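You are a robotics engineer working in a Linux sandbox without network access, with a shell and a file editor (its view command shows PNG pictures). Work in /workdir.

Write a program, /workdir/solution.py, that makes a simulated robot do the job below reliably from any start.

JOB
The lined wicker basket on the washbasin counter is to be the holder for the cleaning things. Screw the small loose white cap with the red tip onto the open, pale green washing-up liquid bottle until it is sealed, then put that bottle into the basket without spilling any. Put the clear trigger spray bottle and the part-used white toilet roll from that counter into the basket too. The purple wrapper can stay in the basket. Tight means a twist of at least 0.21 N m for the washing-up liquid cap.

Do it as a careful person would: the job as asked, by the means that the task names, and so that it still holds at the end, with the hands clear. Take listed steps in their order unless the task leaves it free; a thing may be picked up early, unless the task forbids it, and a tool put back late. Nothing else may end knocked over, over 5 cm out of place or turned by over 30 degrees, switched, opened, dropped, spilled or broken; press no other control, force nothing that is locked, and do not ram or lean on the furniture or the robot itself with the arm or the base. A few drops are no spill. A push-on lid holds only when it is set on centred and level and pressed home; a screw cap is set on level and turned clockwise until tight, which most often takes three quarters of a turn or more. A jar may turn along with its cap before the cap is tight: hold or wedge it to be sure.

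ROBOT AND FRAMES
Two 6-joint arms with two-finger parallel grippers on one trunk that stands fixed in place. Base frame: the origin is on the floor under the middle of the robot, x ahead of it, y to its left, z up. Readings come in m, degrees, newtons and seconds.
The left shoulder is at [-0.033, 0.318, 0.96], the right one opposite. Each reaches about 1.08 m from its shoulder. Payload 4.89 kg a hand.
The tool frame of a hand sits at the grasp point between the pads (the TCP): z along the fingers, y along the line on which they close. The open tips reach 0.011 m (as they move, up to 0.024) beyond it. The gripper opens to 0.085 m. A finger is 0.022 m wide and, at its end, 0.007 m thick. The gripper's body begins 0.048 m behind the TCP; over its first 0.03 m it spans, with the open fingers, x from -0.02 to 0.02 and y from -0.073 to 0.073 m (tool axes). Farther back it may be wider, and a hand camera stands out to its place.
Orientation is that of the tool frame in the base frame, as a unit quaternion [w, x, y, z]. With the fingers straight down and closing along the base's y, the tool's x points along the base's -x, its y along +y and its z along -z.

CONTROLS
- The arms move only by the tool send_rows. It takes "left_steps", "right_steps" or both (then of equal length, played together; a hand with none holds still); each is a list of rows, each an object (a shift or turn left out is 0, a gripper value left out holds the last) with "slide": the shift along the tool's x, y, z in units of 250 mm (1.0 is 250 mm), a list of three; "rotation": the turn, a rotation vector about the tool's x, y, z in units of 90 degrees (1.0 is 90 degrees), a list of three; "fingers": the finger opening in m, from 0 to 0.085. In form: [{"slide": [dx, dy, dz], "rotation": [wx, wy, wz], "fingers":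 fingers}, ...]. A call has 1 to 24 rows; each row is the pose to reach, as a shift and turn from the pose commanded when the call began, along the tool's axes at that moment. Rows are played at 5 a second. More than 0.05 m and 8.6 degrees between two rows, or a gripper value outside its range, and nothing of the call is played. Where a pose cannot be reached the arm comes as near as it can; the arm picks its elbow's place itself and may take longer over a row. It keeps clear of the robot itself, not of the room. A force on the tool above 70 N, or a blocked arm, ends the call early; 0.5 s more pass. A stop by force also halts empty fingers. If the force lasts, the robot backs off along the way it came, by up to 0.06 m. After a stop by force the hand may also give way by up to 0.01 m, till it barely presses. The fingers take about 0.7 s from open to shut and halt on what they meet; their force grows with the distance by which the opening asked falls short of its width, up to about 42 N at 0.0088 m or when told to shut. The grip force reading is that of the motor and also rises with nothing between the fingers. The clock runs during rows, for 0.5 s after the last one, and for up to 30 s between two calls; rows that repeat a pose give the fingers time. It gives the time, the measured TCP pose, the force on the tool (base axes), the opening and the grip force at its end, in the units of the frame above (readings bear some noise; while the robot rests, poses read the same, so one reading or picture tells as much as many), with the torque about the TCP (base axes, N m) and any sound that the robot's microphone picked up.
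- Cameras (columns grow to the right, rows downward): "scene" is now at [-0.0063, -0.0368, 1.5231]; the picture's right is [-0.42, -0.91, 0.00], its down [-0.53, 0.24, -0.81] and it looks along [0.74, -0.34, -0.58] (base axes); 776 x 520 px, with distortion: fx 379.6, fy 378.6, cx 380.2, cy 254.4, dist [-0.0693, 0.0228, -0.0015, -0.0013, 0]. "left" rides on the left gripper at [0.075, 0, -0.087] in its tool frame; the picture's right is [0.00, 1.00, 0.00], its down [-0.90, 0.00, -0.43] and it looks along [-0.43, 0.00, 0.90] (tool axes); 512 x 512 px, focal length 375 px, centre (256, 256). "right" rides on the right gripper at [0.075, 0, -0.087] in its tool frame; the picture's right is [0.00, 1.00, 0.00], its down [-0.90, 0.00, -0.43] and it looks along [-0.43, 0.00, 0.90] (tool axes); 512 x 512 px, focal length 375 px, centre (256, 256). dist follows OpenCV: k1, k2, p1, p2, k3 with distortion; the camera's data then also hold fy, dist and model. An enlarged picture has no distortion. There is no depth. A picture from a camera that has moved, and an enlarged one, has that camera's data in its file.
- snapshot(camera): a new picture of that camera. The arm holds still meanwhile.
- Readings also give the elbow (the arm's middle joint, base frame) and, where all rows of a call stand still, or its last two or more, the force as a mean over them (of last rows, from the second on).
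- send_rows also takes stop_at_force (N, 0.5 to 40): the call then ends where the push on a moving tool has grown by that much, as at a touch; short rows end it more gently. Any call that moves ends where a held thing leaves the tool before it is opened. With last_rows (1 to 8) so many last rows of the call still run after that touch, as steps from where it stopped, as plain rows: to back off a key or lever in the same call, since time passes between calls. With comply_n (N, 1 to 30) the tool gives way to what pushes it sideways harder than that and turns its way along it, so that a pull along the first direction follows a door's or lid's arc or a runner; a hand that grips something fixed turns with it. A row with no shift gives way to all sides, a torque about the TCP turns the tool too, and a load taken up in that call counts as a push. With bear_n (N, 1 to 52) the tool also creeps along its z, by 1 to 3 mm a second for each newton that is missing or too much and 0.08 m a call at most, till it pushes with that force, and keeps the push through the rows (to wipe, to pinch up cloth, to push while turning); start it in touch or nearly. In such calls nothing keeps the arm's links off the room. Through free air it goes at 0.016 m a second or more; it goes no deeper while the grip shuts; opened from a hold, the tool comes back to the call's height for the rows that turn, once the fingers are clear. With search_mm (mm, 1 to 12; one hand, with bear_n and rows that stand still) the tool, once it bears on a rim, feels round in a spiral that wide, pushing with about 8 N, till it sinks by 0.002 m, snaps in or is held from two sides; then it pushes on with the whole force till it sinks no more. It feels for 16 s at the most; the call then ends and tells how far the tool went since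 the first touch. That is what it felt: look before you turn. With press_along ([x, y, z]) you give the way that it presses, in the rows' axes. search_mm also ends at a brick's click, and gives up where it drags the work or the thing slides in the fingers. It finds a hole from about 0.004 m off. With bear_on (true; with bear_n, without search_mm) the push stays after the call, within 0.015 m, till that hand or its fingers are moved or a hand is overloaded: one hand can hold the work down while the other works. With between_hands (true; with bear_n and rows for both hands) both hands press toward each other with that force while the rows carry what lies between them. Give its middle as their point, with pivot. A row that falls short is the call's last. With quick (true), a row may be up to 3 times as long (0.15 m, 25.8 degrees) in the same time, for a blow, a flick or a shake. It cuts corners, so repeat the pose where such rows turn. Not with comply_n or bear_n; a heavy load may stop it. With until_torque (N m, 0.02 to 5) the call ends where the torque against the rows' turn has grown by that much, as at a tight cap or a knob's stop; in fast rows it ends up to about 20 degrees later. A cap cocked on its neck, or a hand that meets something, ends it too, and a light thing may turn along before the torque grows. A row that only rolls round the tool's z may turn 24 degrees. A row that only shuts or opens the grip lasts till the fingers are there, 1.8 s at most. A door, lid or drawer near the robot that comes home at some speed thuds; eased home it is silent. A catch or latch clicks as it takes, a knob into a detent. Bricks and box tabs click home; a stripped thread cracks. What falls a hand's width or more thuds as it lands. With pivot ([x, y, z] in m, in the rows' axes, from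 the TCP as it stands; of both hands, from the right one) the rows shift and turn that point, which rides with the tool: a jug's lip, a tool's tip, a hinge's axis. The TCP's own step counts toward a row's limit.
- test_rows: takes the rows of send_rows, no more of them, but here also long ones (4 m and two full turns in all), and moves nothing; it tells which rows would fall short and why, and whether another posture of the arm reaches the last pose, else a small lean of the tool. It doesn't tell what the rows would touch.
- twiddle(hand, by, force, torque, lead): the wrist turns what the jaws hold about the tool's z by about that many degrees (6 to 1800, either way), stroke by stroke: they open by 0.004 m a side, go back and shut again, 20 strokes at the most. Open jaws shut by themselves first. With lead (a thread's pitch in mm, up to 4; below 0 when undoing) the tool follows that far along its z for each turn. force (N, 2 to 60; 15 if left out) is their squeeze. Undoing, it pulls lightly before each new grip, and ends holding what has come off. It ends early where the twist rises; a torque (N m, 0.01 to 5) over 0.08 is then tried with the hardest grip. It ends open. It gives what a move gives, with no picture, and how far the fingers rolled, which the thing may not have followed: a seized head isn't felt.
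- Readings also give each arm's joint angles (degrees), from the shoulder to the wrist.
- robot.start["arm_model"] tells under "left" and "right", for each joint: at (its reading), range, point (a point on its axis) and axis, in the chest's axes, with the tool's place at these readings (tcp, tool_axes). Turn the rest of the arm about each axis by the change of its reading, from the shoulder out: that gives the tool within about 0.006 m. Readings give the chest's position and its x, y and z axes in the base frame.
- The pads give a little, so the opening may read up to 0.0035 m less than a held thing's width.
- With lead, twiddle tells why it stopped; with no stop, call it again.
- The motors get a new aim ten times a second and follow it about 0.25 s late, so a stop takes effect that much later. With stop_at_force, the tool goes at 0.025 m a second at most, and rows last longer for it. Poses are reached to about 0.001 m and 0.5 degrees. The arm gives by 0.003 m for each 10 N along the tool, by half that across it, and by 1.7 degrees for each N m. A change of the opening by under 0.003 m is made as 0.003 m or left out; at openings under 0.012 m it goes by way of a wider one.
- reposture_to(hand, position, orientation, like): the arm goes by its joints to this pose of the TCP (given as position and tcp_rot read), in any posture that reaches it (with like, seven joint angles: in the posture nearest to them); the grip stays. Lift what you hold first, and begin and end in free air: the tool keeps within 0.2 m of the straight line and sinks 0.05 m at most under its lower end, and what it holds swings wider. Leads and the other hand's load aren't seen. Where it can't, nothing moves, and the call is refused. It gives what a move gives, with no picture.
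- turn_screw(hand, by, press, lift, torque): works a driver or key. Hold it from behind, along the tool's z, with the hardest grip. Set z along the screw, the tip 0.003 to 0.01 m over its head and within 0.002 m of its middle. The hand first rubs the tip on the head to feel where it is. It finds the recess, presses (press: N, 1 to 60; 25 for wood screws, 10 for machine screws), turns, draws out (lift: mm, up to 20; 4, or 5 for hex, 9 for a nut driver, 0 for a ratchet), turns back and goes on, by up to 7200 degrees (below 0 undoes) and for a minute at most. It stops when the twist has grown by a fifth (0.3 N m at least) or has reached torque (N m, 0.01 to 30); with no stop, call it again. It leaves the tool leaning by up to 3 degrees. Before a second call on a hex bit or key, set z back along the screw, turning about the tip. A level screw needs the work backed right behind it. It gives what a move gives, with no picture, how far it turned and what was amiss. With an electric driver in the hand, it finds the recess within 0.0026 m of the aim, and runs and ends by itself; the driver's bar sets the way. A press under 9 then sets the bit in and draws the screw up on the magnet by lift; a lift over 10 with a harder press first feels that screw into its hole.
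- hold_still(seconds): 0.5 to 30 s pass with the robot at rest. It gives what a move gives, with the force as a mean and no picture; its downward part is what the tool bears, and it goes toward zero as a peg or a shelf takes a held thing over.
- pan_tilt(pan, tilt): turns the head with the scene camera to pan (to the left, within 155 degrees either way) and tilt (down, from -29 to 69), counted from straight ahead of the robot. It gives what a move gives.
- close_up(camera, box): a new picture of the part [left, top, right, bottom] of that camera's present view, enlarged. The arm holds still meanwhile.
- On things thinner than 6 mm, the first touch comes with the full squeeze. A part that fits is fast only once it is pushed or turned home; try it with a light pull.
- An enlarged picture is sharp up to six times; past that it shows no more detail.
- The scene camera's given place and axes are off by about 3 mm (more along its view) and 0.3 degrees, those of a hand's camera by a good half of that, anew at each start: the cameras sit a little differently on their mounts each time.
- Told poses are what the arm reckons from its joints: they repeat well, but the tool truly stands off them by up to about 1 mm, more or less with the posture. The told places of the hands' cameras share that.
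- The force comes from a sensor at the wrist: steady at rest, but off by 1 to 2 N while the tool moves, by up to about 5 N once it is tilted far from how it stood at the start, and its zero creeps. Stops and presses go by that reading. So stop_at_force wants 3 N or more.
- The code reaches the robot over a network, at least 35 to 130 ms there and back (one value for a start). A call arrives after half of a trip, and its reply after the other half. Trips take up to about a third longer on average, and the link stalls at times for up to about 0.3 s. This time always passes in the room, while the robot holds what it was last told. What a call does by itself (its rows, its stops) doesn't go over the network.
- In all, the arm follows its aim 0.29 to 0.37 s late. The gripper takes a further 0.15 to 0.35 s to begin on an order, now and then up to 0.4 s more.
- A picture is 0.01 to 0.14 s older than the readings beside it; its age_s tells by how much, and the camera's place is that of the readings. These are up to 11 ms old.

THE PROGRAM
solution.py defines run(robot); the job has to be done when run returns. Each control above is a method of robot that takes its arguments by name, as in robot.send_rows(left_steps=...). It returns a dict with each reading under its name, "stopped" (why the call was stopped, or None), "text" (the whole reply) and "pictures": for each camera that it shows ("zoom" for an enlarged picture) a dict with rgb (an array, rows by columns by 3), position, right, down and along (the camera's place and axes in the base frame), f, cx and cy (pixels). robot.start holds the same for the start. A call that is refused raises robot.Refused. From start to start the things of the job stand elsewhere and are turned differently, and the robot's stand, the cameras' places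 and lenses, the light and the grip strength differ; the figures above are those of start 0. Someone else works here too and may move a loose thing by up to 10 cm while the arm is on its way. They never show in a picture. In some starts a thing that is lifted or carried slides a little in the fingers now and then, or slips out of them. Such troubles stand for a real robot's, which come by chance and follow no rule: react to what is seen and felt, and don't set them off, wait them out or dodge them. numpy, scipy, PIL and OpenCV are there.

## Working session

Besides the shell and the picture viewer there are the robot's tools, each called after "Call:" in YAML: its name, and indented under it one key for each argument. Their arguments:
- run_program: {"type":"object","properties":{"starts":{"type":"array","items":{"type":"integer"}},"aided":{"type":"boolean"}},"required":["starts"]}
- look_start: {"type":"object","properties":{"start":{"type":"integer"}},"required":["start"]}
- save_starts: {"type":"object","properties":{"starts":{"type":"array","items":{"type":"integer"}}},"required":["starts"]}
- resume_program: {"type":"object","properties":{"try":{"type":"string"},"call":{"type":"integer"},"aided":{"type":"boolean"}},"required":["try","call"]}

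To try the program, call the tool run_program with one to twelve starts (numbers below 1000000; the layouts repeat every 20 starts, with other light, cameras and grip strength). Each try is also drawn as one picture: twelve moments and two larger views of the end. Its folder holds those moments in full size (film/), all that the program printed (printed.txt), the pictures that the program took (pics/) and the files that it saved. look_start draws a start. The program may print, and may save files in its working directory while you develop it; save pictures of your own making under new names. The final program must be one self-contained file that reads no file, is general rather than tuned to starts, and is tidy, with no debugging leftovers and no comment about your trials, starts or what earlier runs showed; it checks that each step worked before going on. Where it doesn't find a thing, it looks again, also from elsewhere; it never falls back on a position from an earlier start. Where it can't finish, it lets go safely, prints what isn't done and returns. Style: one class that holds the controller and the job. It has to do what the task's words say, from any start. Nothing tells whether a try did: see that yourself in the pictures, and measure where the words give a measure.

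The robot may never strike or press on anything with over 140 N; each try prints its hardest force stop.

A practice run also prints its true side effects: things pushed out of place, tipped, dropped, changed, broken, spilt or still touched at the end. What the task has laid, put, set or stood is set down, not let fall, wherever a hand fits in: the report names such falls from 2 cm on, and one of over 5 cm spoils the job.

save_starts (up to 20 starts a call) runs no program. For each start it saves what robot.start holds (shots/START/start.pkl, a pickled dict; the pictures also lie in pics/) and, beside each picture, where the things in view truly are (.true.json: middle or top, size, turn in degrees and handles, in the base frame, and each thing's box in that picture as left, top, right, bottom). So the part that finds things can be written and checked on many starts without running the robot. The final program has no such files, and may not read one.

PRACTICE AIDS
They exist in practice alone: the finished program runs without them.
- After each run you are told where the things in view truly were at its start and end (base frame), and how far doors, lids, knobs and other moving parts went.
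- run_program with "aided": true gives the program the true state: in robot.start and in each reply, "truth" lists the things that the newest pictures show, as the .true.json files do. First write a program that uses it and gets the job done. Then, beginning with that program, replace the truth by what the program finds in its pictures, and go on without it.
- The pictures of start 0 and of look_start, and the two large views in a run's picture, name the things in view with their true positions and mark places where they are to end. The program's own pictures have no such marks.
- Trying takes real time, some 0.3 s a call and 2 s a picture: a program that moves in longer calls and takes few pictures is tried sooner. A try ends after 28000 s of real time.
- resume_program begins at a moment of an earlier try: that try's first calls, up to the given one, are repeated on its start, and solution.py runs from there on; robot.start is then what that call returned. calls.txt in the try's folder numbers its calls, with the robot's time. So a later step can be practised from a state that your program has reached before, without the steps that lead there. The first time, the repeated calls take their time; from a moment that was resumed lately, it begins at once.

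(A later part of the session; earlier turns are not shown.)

Call:
run_program:
  starts: [200,201,202,203,204,205]
  aided: true

```text
start 200: the program ran to its end; ended at 627 s after 339 calls; force stops 0; side effects: none; picture: runs/020_start200/film.png
truly, at the start (base frame, m): washing-up liquid bottle middle [0.816, -0.377, 0.944], turned -130.0 degrees; lined wicker basket middle [0.707, -0.226, 0.948], turned 180.0 degrees; glass cleaner spray middle [0.768, -0.481, 0.978], turned 5.0 degrees; part-used toilet roll middle [0.667, -0.372, 0.896], turned -179.0 degrees; red spray trigger middle [0.729, -0.484, 1.068], turned to -0.0 degrees (shut 0.0, open 22.0); dark teal towel middle [0.494, 0.342, 1.288], its own corners [[0.611, 0.316, 0.894], [0.387, 0.372, 0.885], [0.362, 0.341, 1.284], [0.593, 0.292, 1.274]], 7% lying open; heater cord middle [0.304, -0.848, 1.34]
truly, at the end (base frame, m): washing-up liquid bottle middle [0.758, -0.193, 0.956], turned -165.0 degrees; lined wicker basket middle [0.707, -0.226, 0.948], turned 180.0 degrees; glass cleaner spray middle [0.747, -0.267, 0.99], turned 8.0 degrees; part-used toilet roll middle [0.728, -0.405, 0.896], turned -179.0 degrees; red spray trigger middle [0.709, -0.273, 1.08], turned to -0.0 degrees (shut 0.0, open 22.0); hot tap knob middle [0.826, -0.733, 1.096], turned to 0.0 degrees (shut 0.0, open 90.0); blue tap lever middle [0.849, -0.704, 1.248], turned to 0.0 degrees (shut 0.0, open 90.0); dark teal towel middle [0.494, 0.342, 1.288], its own corners [[0.611, 0.316, 0.894], [0.387, 0.372, 0.885], [0.362, 0.341, 1.284], [0.593, 0.292, 1.274]], 7% lying open; washing-up liquid cap middle [0.759, -0.193, 1.059], turned -49.0 degrees; purple toilet roll pack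 middle [0.709, -0.237, 0.874]; hand soap bottle middle [0.808, -0.836, 0.963], turned -149.0 degrees
truly, parts that move: red spray trigger turns from 0 (shut) to 22 (open) degrees: -0 at the start, -0 to -0 on the way, -0 at the end; blue tap lever turns from 0 (shut) to 90 (open) degrees: 0 at the start, 0 to 0 on the way, 0 at the end; hot tap knob turns from 0 (shut) to 90 (open) degrees: 0 at the start, 0 to 0 on the way, 0 at the end; hand soap pump slides from 0 (shut) to 12 (open) mm: -0 at the start, -0 to -0 on the way, -0 at the end
  ] err 0.9 -0.3 y1
   survey27 bottle m0.52 [ 0.7598 -0.1932  0.859  11.25  ] err 1.8 -0.2 y-4
  grasp roll [ 0.666  -0.3729  0.9499 60.     10.    ]
   confirm:roll roll m0.26 [ 0.67   -0.3762  0.848   1.25  ] err 3.0 -4.2 y0
OVERRIDE roll [   0.       -0.0008    0.     -180.25  ]
Trouble: the fingers missed the roll
   survey33 basket m0.32 [ 0.7117 -0.231   0.848  -1.5   ] err 4.7 -5.0 y-2
   survey33 roll m0.76 [ 0.6662 -0.3712  0.848   0.75  ] err -0.8 0.8 y-0
   survey33 spray m0.37 [ 0.7492 -0.2682  0.859   6.    ] err 2.2 -1.2 y-2
   survey33 bottle m0.53 [ 0.7593 -0.1935  0.859  15.    ] err 1.3 -0.5 y0
  grasp roll [ 0.6653 -0.3729  0.9499 60.     10.    ]
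   confirm:roll roll m0.26 [ 0.6652 -0.3717  0.848   0.75  ] err -1.8 0.3 y-0
Trouble: the fingers missed the roll
   survey39 basket m0.32 [ 0.7096 -0.2304  0.848  -1.5   ] err 2.6 -4.4 y-2
   survey39 roll m0.77 [ 0.6662 -0.3708  0.848   1.    ] err 0.2 1.2 y0
   survey39 spray m0.36 [ 0.7471 -0.2673  0.859   9.    ] err 0.1 -0.3 y1
   survey39 bottle m0.51 [ 0.7595 -0.1933  0.859  15.    ] err 1.5 -0.3 y0
  grasp roll [ 0.6653 -0.3725  0.9499 60.     10.    ]
   confirm:roll roll m0.26 [ 0.6652 -0.3708  0.848   1.    ] err -0.8 1.2 y0
Trouble: the fingers missed the roll
   survey45 basket m0.32 [ 0.7099 -0.2319  0.848  -1.5   ] err 2.9 -5.9 y-2
   survey45 roll m0.77 [ 0.6658 -0.3705  0.848   1.25  ] err -0.2 0.5 y0
   survey45 spray m0.36 [ 0.7476 -0.2673  0.859   9.    ] err 0.6 -0.3 y1
   survey45 bottle m0.51 [ 0.7595 -0.1935  0.859   7.5   ] err 1.5 -0.5 y-8
  grasp roll [ 0.6648 -0.3722  0.9499 60.     10.    ]
   confirm:roll roll m0.27 [ 0.6643 -0.3715  0.848   1.25  ] err -1.7 -0.5 y0
Trouble: the fingers missed the roll
   survey51 basket m0.32 [ 0.7099 -0.2313  0.848  -1.5   ] err 2.9 -5.3 y-2
   survey51 roll m0.76 [ 0.6647 -0.3697  0.848   1.25  ] err -0.3 1.3 y0
   survey51 spray m0.37 [ 0.7489 -0.268   0.859   6.    ] err 1.9 -1.0 y-2
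   survey51 bottle m0.53 [ 0.7598 -0.193   0.859  15.    ] err 1.8 0.0 y0
  grasp roll [ 0.6638 -0.3714  0.9499 60.     10.    ]
   confirm:roll roll m0.15 [ 0.6718 -0.3767  0.848   1.25  ] err -15.3 6.3 y0
Trouble: the roll is no longer where it was
   survey57 basket m0.33 [ 0.7117 -0.2307  0.848  -1.5   ] err 4.7 -4.7 y-2
   survey57 roll m0.70 [ 0.7293 -0.4035  0.848  -1.    ] err 1.3 1.5 y0
   survey57 spray m0.35 [ 0.748  -0.2673  0.859   9.    ] err 1.0 -0.3 y1
   survey57 bottle m0.50 [ 0.76   -0.1935  0.859   3.75  ] err 2.0 -0.5 y-11

start 201: the program ran to its end; ended at 802 s after 363 calls; force stops 0; side effects: none; picture: runs/020_start201/film.png
truly, at the start (base frame, m): washing-up liquid bottle middle [0.87, -0.422, 0.944], turned -88.0 degrees; lined wicker basket middle [0.707, -0.226, 0.948], turned 180.0 degrees; glass cleaner spray middle [0.775, -0.445, 0.978], turned -105.0 degrees; part-used toilet roll middle [0.665, -0.4, 0.896], turned 137.0 degrees; dark teal towel middle [0.494, 0.342, 1.288], its own corners [[0.611, 0.316, 0.894], [0.387, 0.372, 0.885], [0.362, 0.341, 1.284], [0.593, 0.292, 1.274]], 7% lying open
truly, at the end (base frame, m): washing-up liquid bottle middle [0.762, -0.192, 0.956], turned -167.0 degrees; lined wicker basket middle [0.707, -0.226, 0.948], turned 180.0 degrees; glass cleaner spray middle [0.737, -0.441, 0.978], turned -102.0 degrees; part-used toilet roll middle [0.664, -0.394, 0.896], turned 135.0 degrees; red spray trigger middle [0.746, -0.402, 1.068], turned to -0.0 degrees (shut 0.0, open 22.0); hot tap knob middle [0.826, -0.733, 1.096], turned to 0.0 degrees (shut 0.0, open 90.0); blue tap lever middle [0.849, -0.704, 1.248], turned to 0.0 degrees (shut 0.0, open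 90.0); dark teal towel middle [0.494, 0.342, 1.288], its own corners [[0.611, 0.316, 0.894], [0.387, 0.372, 0.885], [0.362, 0.341, 1.284], [0.593, 0.292, 1.274]], 7% lying open; washing-up liquid cap middle [0.763, -0.192, 1.059], turned 152.0 degrees; purple toilet roll pack middle [0.708, -0.235, 0.892]; hand soap bottle middle [0.808, -0.836, 0.963], turned -149.0 degrees
truly, parts that move: red spray trigger turns from 0 (shut) to 22 (open) degrees: -0 at the start, -0 to -0 on the way, -0 at the end; blue tap lever turns from 0 (shut) to 90 (open) degrees: 0 at the start, 0 to 0 on the way, 0 at the end; hot tap knob turns from 0 (shut) to 90 (open) degrees: 0 at the start, 0 to 0 on the way, 0 at the end; hand soap pump slides from 0 (shut) to 12 (open) mm: -0 at the start, -0 to -0 on the way, -0 at the end
: the fingers missed the roll
   survey32 basket m0.32 [ 0.712 -0.231  0.848  0.   ] err 5.0 -5.0 y0
   survey32 roll m0.70 [ 0.6615 -0.399   0.848  -1.25  ] err -3.5 1.0 y-0
   survey32 spray m0.40 [  0.7371  -0.4399   0.848  258.    ] err 0.1 1.1 y0
   survey32 bottle m0.52 [ 0.7623 -0.1897  0.859  15.    ] err 0.3 2.3 y2
  grasp spray None
   confirm:roll roll m0.72 [ 0.6615 -0.3995  0.848  -1.25  ] err -3.5 0.5 y-0
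Trouble: the fingers missed the roll
   survey38 basket m0.32 [ 0.7102 -0.2304  0.848   0.    ] err 3.2 -4.4 y0
   survey38 roll m0.71 [ 0.6607 -0.3972  0.848  -1.25  ] err -3.3 0.8 y-0
   survey38 spray m0.40 [  0.7371  -0.4398   0.848  258.    ] err 0.1 1.2 y0
   survey38 bottle m0.51 [ 0.7623 -0.1897  0.859  11.25  ] err 0.3 2.3 y-2
  grasp spray None
   confirm:roll roll m0.73 [ 0.6617 -0.3982  0.848  -1.25  ] err -2.3 -0.2 y-0
Trouble: the fingers missed the roll
   survey44 basket m0.31 [ 0.7087 -0.2325  0.848  -3.    ] err 1.7 -6.5 y-3
   survey44 roll m0.72 [ 0.66   -0.3963  0.848  -1.25  ] err -4.0 0.7 y-0
   survey44 spray m0.40 [  0.7377  -0.4404   0.848  261.    ] err 0.7 0.6 y3
   survey44 bottle m0.52 [ 0.7622 -0.1895  0.859  18.75  ] err 0.2 2.5 y6
  grasp spray None
   confirm:roll roll m0.74 [ 0.6614 -0.3968  0.848  -1.25  ] err -2.6 0.2 y-0
Trouble: the fingers missed the roll
   survey50 basket m0.31 [ 0.7105 -0.231   0.848   0.    ] err 3.5 -5.0 y0
   survey50 roll m0.74 [ 0.6606 -0.3949  0.848  -0.75  ] err -3.5 1.1 y0
   survey50 spray m0.41 [  0.7371  -0.4395   0.848  258.    ] err 0.1 1.5 y0
   survey50 bottle m0.51 [ 0.762  -0.1895  0.859  15.    ] err 0.0 2.5 y2
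  grasp spray None
   confirm:roll roll m0.71 [ 0.6606 -0.3964  0.848  -0.75  ] err -3.5 -0.4 y0
Trouble: the fingers missed the roll
   survey56 basket m0.32 [ 0.7099 -0.2313  0.848   0.    ] err 2.9 -5.3 y0
   survey56 roll m0.74 [ 0.6602 -0.3937  0.848   0.5   ] err -2.8 1.3 y-0
   survey56 spray m0.40 [  0.7371  -0.4404   0.848  261.    ] err 0.1 0.6 y3
   survey56 bottle m0.52 [ 0.7625 -0.1898  0.859  15.    ] err 0.5 2.2 y2
  grasp spray None
   confirm:roll roll m0.73 [ 0.6607 -0.3942  0.848   0.5   ] err -2.3 0.8 y-0
Trouble: the fingers missed the roll
   survey62 basket m0.32 [ 0.7102 -0.231   0.848   0.    ] err 3.2 -5.0 y0
   survey62 roll m0.72 [ 0.6607 -0.394   0.848  -0.5   ] err -3.3 -0.0 y-0
   survey62 spray m0.40 [  0.7368  -0.4398   0.848  258.    ] err -0.2 1.2 y0
   survey62 bottle m0.52 [ 0.762  -0.1895  0.859  15.    ] err 0.0 2.5 y2

start 202: the program ran to its end; ended at 794 s after 441 calls; force stops 0; side effects: none; picture: runs/020_start202/film.png
truly, at the start (base frame, m): washing-up liquid bottle middle [0.867, -0.455, 0.944], turned 71.0 degrees; lined wicker basket middle [0.737, -0.201, 0.948], turned -169.0 degrees; glass cleaner spray middle [0.758, -0.443, 0.978], turned -166.0 degrees; part-used toilet roll middle [0.63, -0.374, 0.896], turned -81.0 degrees; dark teal towel middle [0.494, 0.342, 1.288], its own corners [[0.611, 0.316, 0.894], [0.387, 0.371, 0.885], [0.362, 0.341, 1.284], [0.593, 0.292, 1.274]], 7% lying open; heater cord middle [0.304, -0.848, 1.34]
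truly, at the end (base frame, m): washing-up liquid bottle middle [0.774, -0.161, 0.956], turned 179.0 degrees; lined wicker basket middle [0.737, -0.201, 0.948], turned -169.0 degrees; glass cleaner spray middle [0.782, -0.232, 0.99], turned -170.0 degrees; part-used toilet roll middle [0.68, -0.37, 0.896], turned -85.0 degrees; hot tap knob middle [0.826, -0.733, 1.096], turned to 0.0 degrees (shut 0.0, open 90.0); blue tap lever middle [0.849, -0.704, 1.248], turned to 0.0 degrees (shut 0.0, open 90.0); dark teal towel middle [0.494, 0.342, 1.288], its own corners [[0.611, 0.316, 0.894], [0.387, 0.371, 0.885], [0.362, 0.341, 1.284], [0.593, 0.292, 1.274]], 7% lying open; red spray trigger middle [0.82, -0.226, 1.08], turned to -0.0 degrees (shut 0.0, open 22.0); washing-up liquid cap middle [0.774, -0.16, 1.059], turned 118.0 degrees; purple toilet roll pack middle [0.743, -0.21, 0.876]; hand soap bottle middle [0.808, -0.836, 0.963], turned -149.0 degrees
truly, parts that move: red spray trigger turns from 0 (shut) to 22 (open) degrees: -0 at the start, -0 to -0 on the way, -0 at the end; blue tap lever turns from 0 (shut) to 90 (open) degrees: 0 at the start, 0 to 0 on the way, 0 at the end; hot tap knob turns from 0 (shut) to 90 (open) degrees: 0 at the start, 0 to 0 on the way, 0 at the end; hand soap pump slides from 0 (shut) to 12 (open) mm: -0 at the start, -0 to -0 on the way, -0 at the end
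0.2052  0.848  10.5   ] err -1.9 -4.2 y-0
   survey48 roll m0.79 [ 0.6813 -0.3712  0.848  -0.5   ] err -0.7 -0.2 y-0
   survey48 spray m0.12 [ 0.8088 -0.1455  0.859  24.    ] err 26.8 86.5 y-166
   survey48 bottle m0.33 [ 0.7684 -0.1613  0.859  26.25  ] err -5.6 -0.3 y27
OVERRIDE bottle
OVERRIDE spray
  grasp roll [ 0.68   -0.3727  0.9499 50.     10.    ]
   confirm:roll roll m0.19 [ 0.6798 -0.3742  0.848  -0.5   ] err -2.2 -3.2 y-0
VISION the roll is no longer where it was
Trouble: the fingers missed the roll
   survey54 basket m0.33 [ 0.7348 -0.2043  0.848  12.    ] err -2.2 -3.3 y1
   survey54 roll m0.78 [ 0.6808 -0.3711  0.848   1.25  ] err -1.2 -0.1 y0
   survey54 spray m0.13 [ 0.8091 -0.1447  0.859  24.    ] err 27.1 87.3 y-166
   survey54 bottle m0.33 [ 0.7688 -0.1608  0.859  26.25  ] err -5.2 0.2 y27
OVERRIDE bottle
OVERRIDE spray
  grasp roll [ 0.6796 -0.3726  0.9499 50.     10.    ]
   confirm:roll roll m0.19 [ 0.6888 -0.3701  0.848   1.25  ] err 6.8 0.9 y0
VISION the roll is no longer where it was
Trouble: the fingers missed the roll
   survey60 basket m0.34 [ 0.7348 -0.2046  0.848  10.5   ] err -2.2 -3.6 y-0
   survey60 roll m0.78 [ 0.6805 -0.3705  0.848  -1.25  ] err -0.5 0.5 y-0
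   survey60 spray m0.12 [ 0.8088 -0.1447  0.859  24.    ] err 26.8 87.3 y-166
   survey60 bottle m0.34 [ 0.7685 -0.161   0.859  30.    ] err -5.5 0.0 y31
OVERRIDE bottle
OVERRIDE spray
  grasp roll [ 0.6793 -0.372   0.9499 50.     10.    ]
   confirm:roll roll m0.20 [ 0.6795 -0.3735  0.848  -1.25  ] err -1.5 -2.5 y-0
VISION the roll is no longer where it was
Trouble: the fingers missed the roll
   survey66 basket m0.33 [ 0.7351 -0.2046  0.848  10.5   ] err -1.9 -3.6 y-0
   survey66 roll m0.78 [ 0.6798 -0.3697  0.848   1.25  ] err -1.2 0.3 y0
   survey66 spray m0.12 [ 0.8095 -0.1447  0.859  24.    ] err 27.5 87.3 y-166
   survey66 bottle m0.34 [ 0.7693 -0.1605  0.859  26.25  ] err -4.7 0.5 y27
OVERRIDE bottle
OVERRIDE spray
  grasp roll [ 0.6785 -0.3712  0.9499 50.     10.    ]
   confirm:roll roll m0.19 [ 0.6812 -0.3697  0.848   1.25  ] err 0.2 0.3 y0
VISION the roll is no longer where it was
Trouble: the fingers missed the roll
   survey72 basket m0.33 [ 0.7345 -0.2049  0.848  10.5   ] err -2.5 -3.9 y-0
   survey72 roll m0.78 [ 0.6798 -0.3694  0.848  -1.25  ] err -0.2 0.6 y-0
   survey72 spray m0.11 [  0.7365  -0.1645   0.859  183.    ] err -45.5 67.5 y-7
   survey72 bottle m0.26 [  0.7658  -0.1706   0.859  116.25  ] err -8.2 -9.6 y-63
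OVERRIDE bottle
OVERRIDE spray

start 203: the program ran to its end; ended at 628 s after 350 calls; force stops 0; side effects: none; picture: runs/020_start203/film.png
truly, at the start (base frame, m): washing-up liquid bottle middle [0.817, -0.377, 0.944], turned -130.0 degrees; lined wicker basket middle [0.76, -0.189, 0.948], turned -5.0 degrees; glass cleaner spray middle [0.753, -0.473, 0.978], turned -8.0 degrees; part-used toilet roll middle [0.653, -0.366, 0.896], turned 124.0 degrees; dark teal towel middle [0.494, 0.343, 1.288], its own corners [[0.61, 0.317, 0.894], [0.386, 0.372, 0.886], [0.362, 0.341, 1.283], [0.593, 0.292, 1.274]], 7% lying open; red spray trigger middle [0.713, -0.467, 1.068], turned to -0.0 degrees (shut 0.0, open 22.0); heater cord middle [0.304, -0.848, 1.34]
truly, at the end (base frame, m): washing-up liquid bottle middle [0.814, -0.157, 0.955], turned 0.0 degrees; lined wicker basket middle [0.76, -0.189, 0.948], turned -5.0 degrees; glass cleaner spray middle [0.791, -0.231, 0.99], turned 0.0 degrees; part-used toilet roll middle [0.653, -0.362, 0.896], turned 124.0 degrees; red spray trigger middle [0.751, -0.232, 1.079], turned to -0.0 degrees (shut 0.0, open 22.0); hot tap knob middle [0.826, -0.733, 1.096], turned to 0.0 degrees (shut 0.0, open 90.0); blue tap lever middle [0.849, -0.704, 1.248], turned to 0.0 degrees (shut 0.0, open 90.0); dark teal towel middle [0.494, 0.343, 1.288], its own corners [[0.61, 0.317, 0.894], [0.386, 0.372, 0.886], [0.362, 0.341, 1.283], [0.593, 0.292, 1.274]], 7% lying open; washing-up liquid cap middle [0.814, -0.157, 1.058], turned 114.0 degrees; hand soap bottle middle [0.808, -0.835, 0.963], turned -149.0 degrees
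truly, parts that move: red spray trigger turns from 0 (shut) to 22 (open) degrees: -0 at the start, -0 to -0 on the way, -0 at the end; blue tap lever turns from 0 (shut) to 90 (open) degrees: 0 at the start, 0 to 0 on the way, 0 at the end; hot tap knob turns from 0 (shut) to 90 (open) degrees: 0 at the start, 0 to 0 on the way, 0 at the end; hand soap pump slides from 0 (shut) to 12 (open) mm: -0 at the start, -0 to -0 on the way, -0 at the end
2.0 0.8 y0
   survey27 spray m0.34 [ 0.7918 -0.2322  0.859   0.    ] err 0.8 -1.2 y0
   survey27 bottle m0.36 [ 0.8149 -0.1578  0.859  -3.75  ] err 0.9 -0.8 y-4
  grasp roll [ 0.655  -0.3652  0.95    0.      0.    ]
   confirm:roll roll m0.67 [ 0.653  -0.3647  0.848  -1.    ] err 0.0 1.3 y0
Trouble: the fingers missed the roll
   survey33 basket m0.33 [  0.7624  -0.1911   0.848  175.5   ] err 2.4 -2.1 y0
   survey33 roll m0.79 [ 0.655  -0.3645  0.848  -1.25  ] err 2.0 0.5 y-0
   survey33 spray m0.33 [ 0.792  -0.2325  0.859   0.    ] err 1.0 -1.5 y0
   survey33 bottle m0.37 [ 0.8152 -0.1578  0.859  -3.75  ] err 1.2 -0.8 y-4
  grasp roll [ 0.6531 -0.3648  0.9499 10.     10.    ]
   confirm:roll roll m0.35 [ 0.6535 -0.364   0.848  -1.25  ] err 0.5 1.0 y-0
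Trouble: the fingers missed the roll
   survey39 basket m0.33 [  0.7633  -0.1902   0.848  177.    ] err 3.3 -1.2 y2
   survey39 roll m0.79 [ 0.655  -0.3633  0.848  -0.75  ] err 2.0 0.7 y0
   survey39 spray m0.35 [ 0.7927 -0.232   0.859   0.    ] err 1.7 -1.0 y0
   survey39 bottle m0.38 [ 0.815 -0.158  0.859  0.   ] err 1.0 -1.0 y0
  grasp roll [ 0.6531 -0.3636  0.9499 10.     10.    ]
   confirm:roll roll m0.32 [ 0.6535 -0.3628  0.848  -0.75  ] err 0.5 1.2 y0
Trouble: the fingers missed the roll
   survey45 basket m0.34 [  0.7639  -0.1884   0.848  172.5   ] err 3.9 0.6 y-2
   survey45 roll m0.79 [ 0.6553 -0.3627  0.848  -1.25  ] err 2.3 0.3 y-0
   survey45 spray m0.34 [ 0.7921 -0.2322  0.859   0.    ] err 1.1 -1.2 y0
   survey45 bottle m0.38 [ 0.8149 -0.1578  0.859  -3.75  ] err 0.9 -0.8 y-4
  grasp roll [ 0.6553 -0.3627  0.95    0.      0.    ]
   confirm:roll roll m0.67 [ 0.6533 -0.3627  0.848  -1.25  ] err 0.3 0.3 y-0
Trouble: the fingers missed the roll
   survey51 basket m0.33 [  0.7636  -0.1914   0.848  175.5   ] err 3.6 -2.4 y0
   survey51 roll m0.80 [ 0.6555 -0.3625  0.848  -1.    ] err 2.5 0.5 y0
   survey51 spray m0.35 [ 0.7924 -0.232   0.859   0.    ] err 1.4 -1.0 y0
   survey51 bottle m0.37 [ 0.816 -0.156  0.859 15.   ] err 2.0 1.0 y15
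  grasp roll [ 0.6536 -0.3629  0.9499 10.     10.    ]
   confirm:roll roll m0.35 [ 0.6535 -0.362   0.848  -1.    ] err 0.5 1.0 y0
Trouble: the fingers missed the roll
   survey57 basket m0.32 [  0.7627  -0.1908   0.848  177.    ] err 2.7 -1.8 y2
   survey57 roll m0.79 [ 0.655  -0.3612  0.848  -1.    ] err 2.0 0.8 y0
   survey57 spray m0.35 [ 0.7914 -0.2322  0.859   0.    ] err 0.4 -1.2 y0
   survey57 bottle m0.37 [ 0.8153 -0.1575  0.859  -7.5   ] err 1.3 -0.5 y-8

start 204: the program ran to its end; ended at 992 s after 607 calls; force stops 0; side effects: none; picture: runs/020_start204/film.png
truly, at the start (base frame, m): washing-up liquid bottle middle [0.792, -0.35, 0.944], turned 15.0 degrees; lined wicker basket middle [0.664, -0.183, 0.948], turned -180.0 degrees; glass cleaner spray middle [0.758, -0.443, 0.978], turned -166.0 degrees; part-used toilet roll middle [0.648, -0.411, 0.896], turned -180.0 degrees; dark teal towel middle [0.494, 0.343, 1.288], its own corners [[0.611, 0.316, 0.894], [0.387, 0.372, 0.885], [0.362, 0.341, 1.284], [0.593, 0.292, 1.274]], 7% lying open; red spray trigger middle [0.796, -0.433, 1.068], turned to -0.0 degrees (shut 0.0, open 22.0)
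truly, at the end (base frame, m): washing-up liquid bottle middle [0.71, -0.15, 0.956], turned -2.0 degrees; lined wicker basket middle [0.664, -0.183, 0.948], turned -180.0 degrees; glass cleaner spray middle [0.707, -0.223, 0.99], turned 180.0 degrees; part-used toilet roll middle [0.648, -0.409, 0.896], turned 180.0 degrees; hot tap knob middle [0.826, -0.733, 1.096], turned to 0.0 degrees (shut 0.0, open 90.0); red spray trigger middle [0.746, -0.223, 1.08], turned to -0.0 degrees (shut 0.0, open 22.0); blue tap lever middle [0.849, -0.704, 1.248], turned to 0.0 degrees (shut 0.0, open 90.0); dark teal towel middle [0.494, 0.343, 1.288], its own corners [[0.611, 0.316, 0.894], [0.387, 0.372, 0.885], [0.362, 0.341, 1.284], [0.593, 0.292, 1.274]], 7% lying open; washing-up liquid cap middle [0.711, -0.149, 1.059], turned -76.0 degrees; hand soap pump middle [0.804, -0.828, 1.039], slid to -0.0 (shut 0.0, open 0.012); purple toilet roll pack middle [0.669, -0.192, 0.875]; hand soap bottle middle [0.808, -0.835, 0.963], turned -149.0 degrees
truly, parts that move: red spray trigger turns from 0 (shut) to 22 (open) degrees: -0 at the start, -0 to -0 on the way, -0 at the end; blue tap lever turns from 0 (shut) to 90 (open) degrees: 0 at the start, 0 to 0 on the way, 0 at the end; hot tap knob turns from 0 (shut) to 90 (open) degrees: 0 at the start, 0 to 0 on the way, 0 at the end; hand soap pump slides from 0 (shut) to 12 (open) mm: -0 at the start, -0 to -0 on the way, -0 at the end
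.8] 0.0248
   survey25 basket m0.35 [ 0.658  -0.1857  0.848   0.    ] err -6.0 -2.7 y0
   survey25 roll m0.81 [ 0.6495 -0.4095  0.848   0.25  ] err 1.5 1.5 y0
   survey25 spray m0.21 [  0.7618  -0.442    0.848  195.    ] err 3.8 1.0 y1
   survey25 bottle m0.51 [ 0.7122 -0.1478  0.859  -3.75  ] err 2.2 2.2 y-2
  grasp spray [ 0.754  -0.4441  1.1072 15.     20.    ]
   confirm:spray spray m0.23 [  0.7563  -0.4425   0.848  195.    ] err -1.7 0.5 y1
  took 0.026 25.8 [-0.8, -0.7, -0.6]
  lifted 0.026 25.2 [-0.1, -0.5, -3.7]
  goal 0.0142 [ 0.6955 -0.2196  1.1178  0.0541 19.7497]
   confirm:basket basket m0.21 [ 0.651  -0.1807  0.848   0.    ] err -13.0 2.3 y0
OVERRIDE basket [0.006  0.0027 0.     0.    ]
  down [ 0.0007  0.0001  0.0047 -0.0933 -0.0522] [-0.1, -0.4, -2.3] 0.026
   survey32 basket m0.33 [ 0.6649 -0.1848  0.848   1.5   ] err 0.9 -1.8 y2
   survey32 roll m0.81 [ 0.6493 -0.4098  0.848   1.25  ] err 1.3 1.2 y0
   survey32 spray m0.21 [  0.7108  -0.2215   0.859  180.    ] err 3.8 1.5 y0
   survey32 bottle m0.47 [ 0.7137 -0.1476  0.859  -3.75  ] err 3.7 2.4 y-2
  grasp roll [  0.6512  -0.4098   0.9499   0.     -10.    ]
   confirm:roll roll m0.64 [ 0.6488 -0.4098  0.848   1.25  ] err 0.8 1.2 y0
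Trouble: the fingers missed the roll
   survey38 basket m0.32 [ 0.6637 -0.1851  0.848   1.5   ] err -0.3 -2.1 y2
   survey38 roll m0.80 [ 0.6495 -0.4087  0.848   0.25  ] err 1.5 1.3 y0
   survey38 spray m0.22 [  0.7116  -0.2209   0.859  180.    ] err 4.6 2.1 y0
   survey38 bottle m0.47 [ 0.713 -0.147  0.859 -7.5  ] err 3.0 3.0 y-6
  grasp roll [  0.6514  -0.4087   0.9499   0.     -10.    ]
   confirm:roll roll m0.65 [ 0.649  -0.4092  0.848   0.25  ] err 1.0 0.8 y0
Trouble: the fingers missed the roll
   survey44 basket m0.34 [ 0.664  -0.1851  0.848   1.5   ] err 0.0 -2.1 y2
   survey44 roll m0.81 [ 0.6498 -0.4087  0.848   0.5   ] err 1.8 1.3 y-0
   survey44 spray m0.21 [  0.7108  -0.2208   0.859  177.    ] err 3.8 2.2 y-3
   survey44 bottle m0.45 [ 0.7125 -0.1481  0.859  -3.75  ] err 2.5 1.9 y-2
  grasp roll [  0.6517  -0.4087   0.9499   0.     -10.    ]
   confirm:roll roll m0.67 [ 0.6483 -0.4087  0.848   0.5   ] err 0.3 1.3 y-0
Trouble: the fingers missed the roll
   survey50 basket m0.33 [ 0.664  -0.1848  0.848   1.5   ] err 0.0 -1.8 y2
   survey50 roll m0.81 [ 0.6498 -0.4075  0.848  -0.75  ] err 1.8 1.5 y0
   survey50 spray m0.21 [  0.7104  -0.2206   0.859  177.    ] err 3.4 2.4 y-3
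   survey50 bottle m0.46 [ 0.7125 -0.1478  0.859  -3.75  ] err 2.5 2.2 y-2

start 205: the program ran to its end; ended at 1309 s after 767 calls; force stops 0; side effects: none; picture: runs/020_start205/film.png
truly, at the start (base frame, m): washing-up liquid bottle middle [0.817, -0.377, 0.944], turned -130.0 degrees; lined wicker basket middle [0.707, -0.226, 0.948], turned -180.0 degrees; glass cleaner spray middle [0.758, -0.443, 0.978], turned -166.0 degrees; part-used toilet roll middle [0.626, -0.375, 0.896], turned 96.0 degrees; dark teal towel middle [0.494, 0.342, 1.288], its own corners [[0.611, 0.316, 0.894], [0.387, 0.371, 0.885], [0.361, 0.341, 1.284], [0.593, 0.293, 1.274]], 7% lying open; heater cord middle [0.304, -0.848, 1.34]
truly, at the end (base frame, m): washing-up liquid bottle middle [0.756, -0.19, 0.956], turned -167.0 degrees; lined wicker basket middle [0.707, -0.226, 0.948], turned 180.0 degrees; glass cleaner spray middle [0.755, -0.26, 0.99], turned -180.0 degrees; part-used toilet roll middle [0.643, -0.429, 0.896], turned 100.0 degrees; hot tap knob middle [0.826, -0.733, 1.096], turned to 0.0 degrees (shut 0.0, open 90.0); red spray trigger middle [0.796, -0.259, 1.079], turned to -0.0 degrees (shut 0.0, open 22.0); blue tap lever middle [0.849, -0.704, 1.248], turned to 0.0 degrees (shut 0.0, open 90.0); dark teal towel middle [0.494, 0.342, 1.288], its own corners [[0.611, 0.316, 0.894], [0.387, 0.371, 0.885], [0.361, 0.341, 1.284], [0.593, 0.293, 1.274]], 7% lying open; washing-up liquid cap middle [0.756, -0.189, 1.059], turned 31.0 degrees; purple toilet roll pack middle [0.708, -0.239, 0.874]; hand soap bottle middle [0.808, -0.835, 0.963], turned -149.0 degrees
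truly, parts that move: red spray trigger turns from 0 (shut) to 22 (open) degrees: -0 at the start, -0 to -0 on the way, -0 at the end; blue tap lever turns from 0 (shut) to 90 (open) degrees: 0 at the start, 0 to 0 on the way, 0 at the end; hot tap knob turns from 0 (shut) to 90 (open) degrees: 0 at the start, 0 to 0 on the way, 0 at the end; hand soap pump slides from 0 (shut) to 12 (open) mm: -0 at the start, -0 to -0 on the way, -0 at the end
7  0.9499 50.     10.    ]
   confirm:roll roll m0.08 [ 0.6192 -0.3752  0.848  -1.    ] err -24.8 48.8 y0
Trouble: the roll is no longer where it was
   survey47 basket m0.31 [ 0.712  -0.2325  0.848   0.    ] err 5.0 -6.5 y0
   survey47 roll m0.72 [ 0.6428 -0.4257  0.848   0.25  ] err -1.1 -1.7 y0
   survey47 spray m0.19 [  0.7648  -0.2607   0.859  186.    ] err 9.8 -0.7 y6
   survey47 bottle m0.50 [ 0.757  -0.1915  0.859  15.    ] err 1.0 -1.5 y2
OVERRIDE spray
OVERRIDE basket
  grasp roll [  0.6448  -0.4257   0.9499   0.     -10.    ]
   confirm:roll roll m0.81 [ 0.6444 -0.4247  0.848   0.25  ] err 0.3 -0.7 y0
Trouble: the fingers missed the roll
   survey53 basket m0.31 [ 0.712  -0.2328  0.848   0.    ] err 5.0 -6.8 y0
   survey53 roll m0.72 [ 0.6422 -0.4264  0.848  -0.75  ] err -1.8 -1.4 y0
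   survey53 spray m0.20 [  0.7633  -0.261    0.859  183.    ] err 8.3 -1.0 y3
   survey53 bottle m0.50 [ 0.7569 -0.1915  0.859  15.    ] err 0.9 -1.5 y2
OVERRIDE spray
OVERRIDE basket
  grasp roll [  0.6442  -0.4264   0.9499   0.     -10.    ]
   confirm:roll roll m0.82 [ 0.6442 -0.4259  0.848  -0.75  ] err 0.2 -0.9 y0
Trouble: the fingers missed the roll
   survey59 basket m0.31 [ 0.709  -0.2298  0.848   0.    ] err 2.0 -3.8 y0
   survey59 roll m0.74 [ 0.6422 -0.4285  0.848  -1.25  ] err -1.8 -1.5 y-0
   survey59 spray m0.20 [  0.7648  -0.2607   0.859  186.    ] err 9.8 -0.7 y6
   survey59 bottle m0.51 [ 0.757  -0.1915  0.859  15.    ] err 1.0 -1.5 y2
OVERRIDE spray
  grasp roll [  0.6442  -0.4285   0.9499   0.     -10.    ]
   confirm:roll roll m0.85 [ 0.6437 -0.428   0.848  -1.25  ] err -0.3 -1.0 y-0
Trouble: the fingers missed the roll
   survey65 basket m0.32 [ 0.712  -0.2325  0.848   0.    ] err 5.0 -6.5 y0
   survey65 roll m0.73 [ 0.6415 -0.4293  0.848   0.    ] err -1.5 -1.3 y0
   survey65 spray m0.19 [  0.7648  -0.2607   0.859  186.    ] err 9.8 -0.7 y6
   survey65 bottle m0.51 [ 0.7573 -0.1912  0.859  15.    ] err 1.3 -1.2 y2
OVERRIDE spray
OVERRIDE basket
  grasp roll [  0.6434  -0.4293   0.9499   0.     -10.    ]
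   confirm:roll roll m0.84 [ 0.6435 -0.4293  0.848   0.    ] err 0.5 -1.3 y0
Trouble: the fingers missed the roll
   survey71 basket m0.30 [ 0.7123 -0.2322  0.848   0.    ] err 5.3 -6.2 y0
   survey71 roll m0.74 [ 0.6415 -0.4308  0.848  -0.25  ] err -1.5 -1.8 y-0
   survey71 spray m0.19 [  0.7648  -0.2608   0.859  186.    ] err 9.8 -0.8 y6
   survey71 bottle m0.51 [ 0.7571 -0.1915  0.859  11.25  ] err 1.1 -1.5 y-2
OVERRIDE spray
OVERRIDE basket
```

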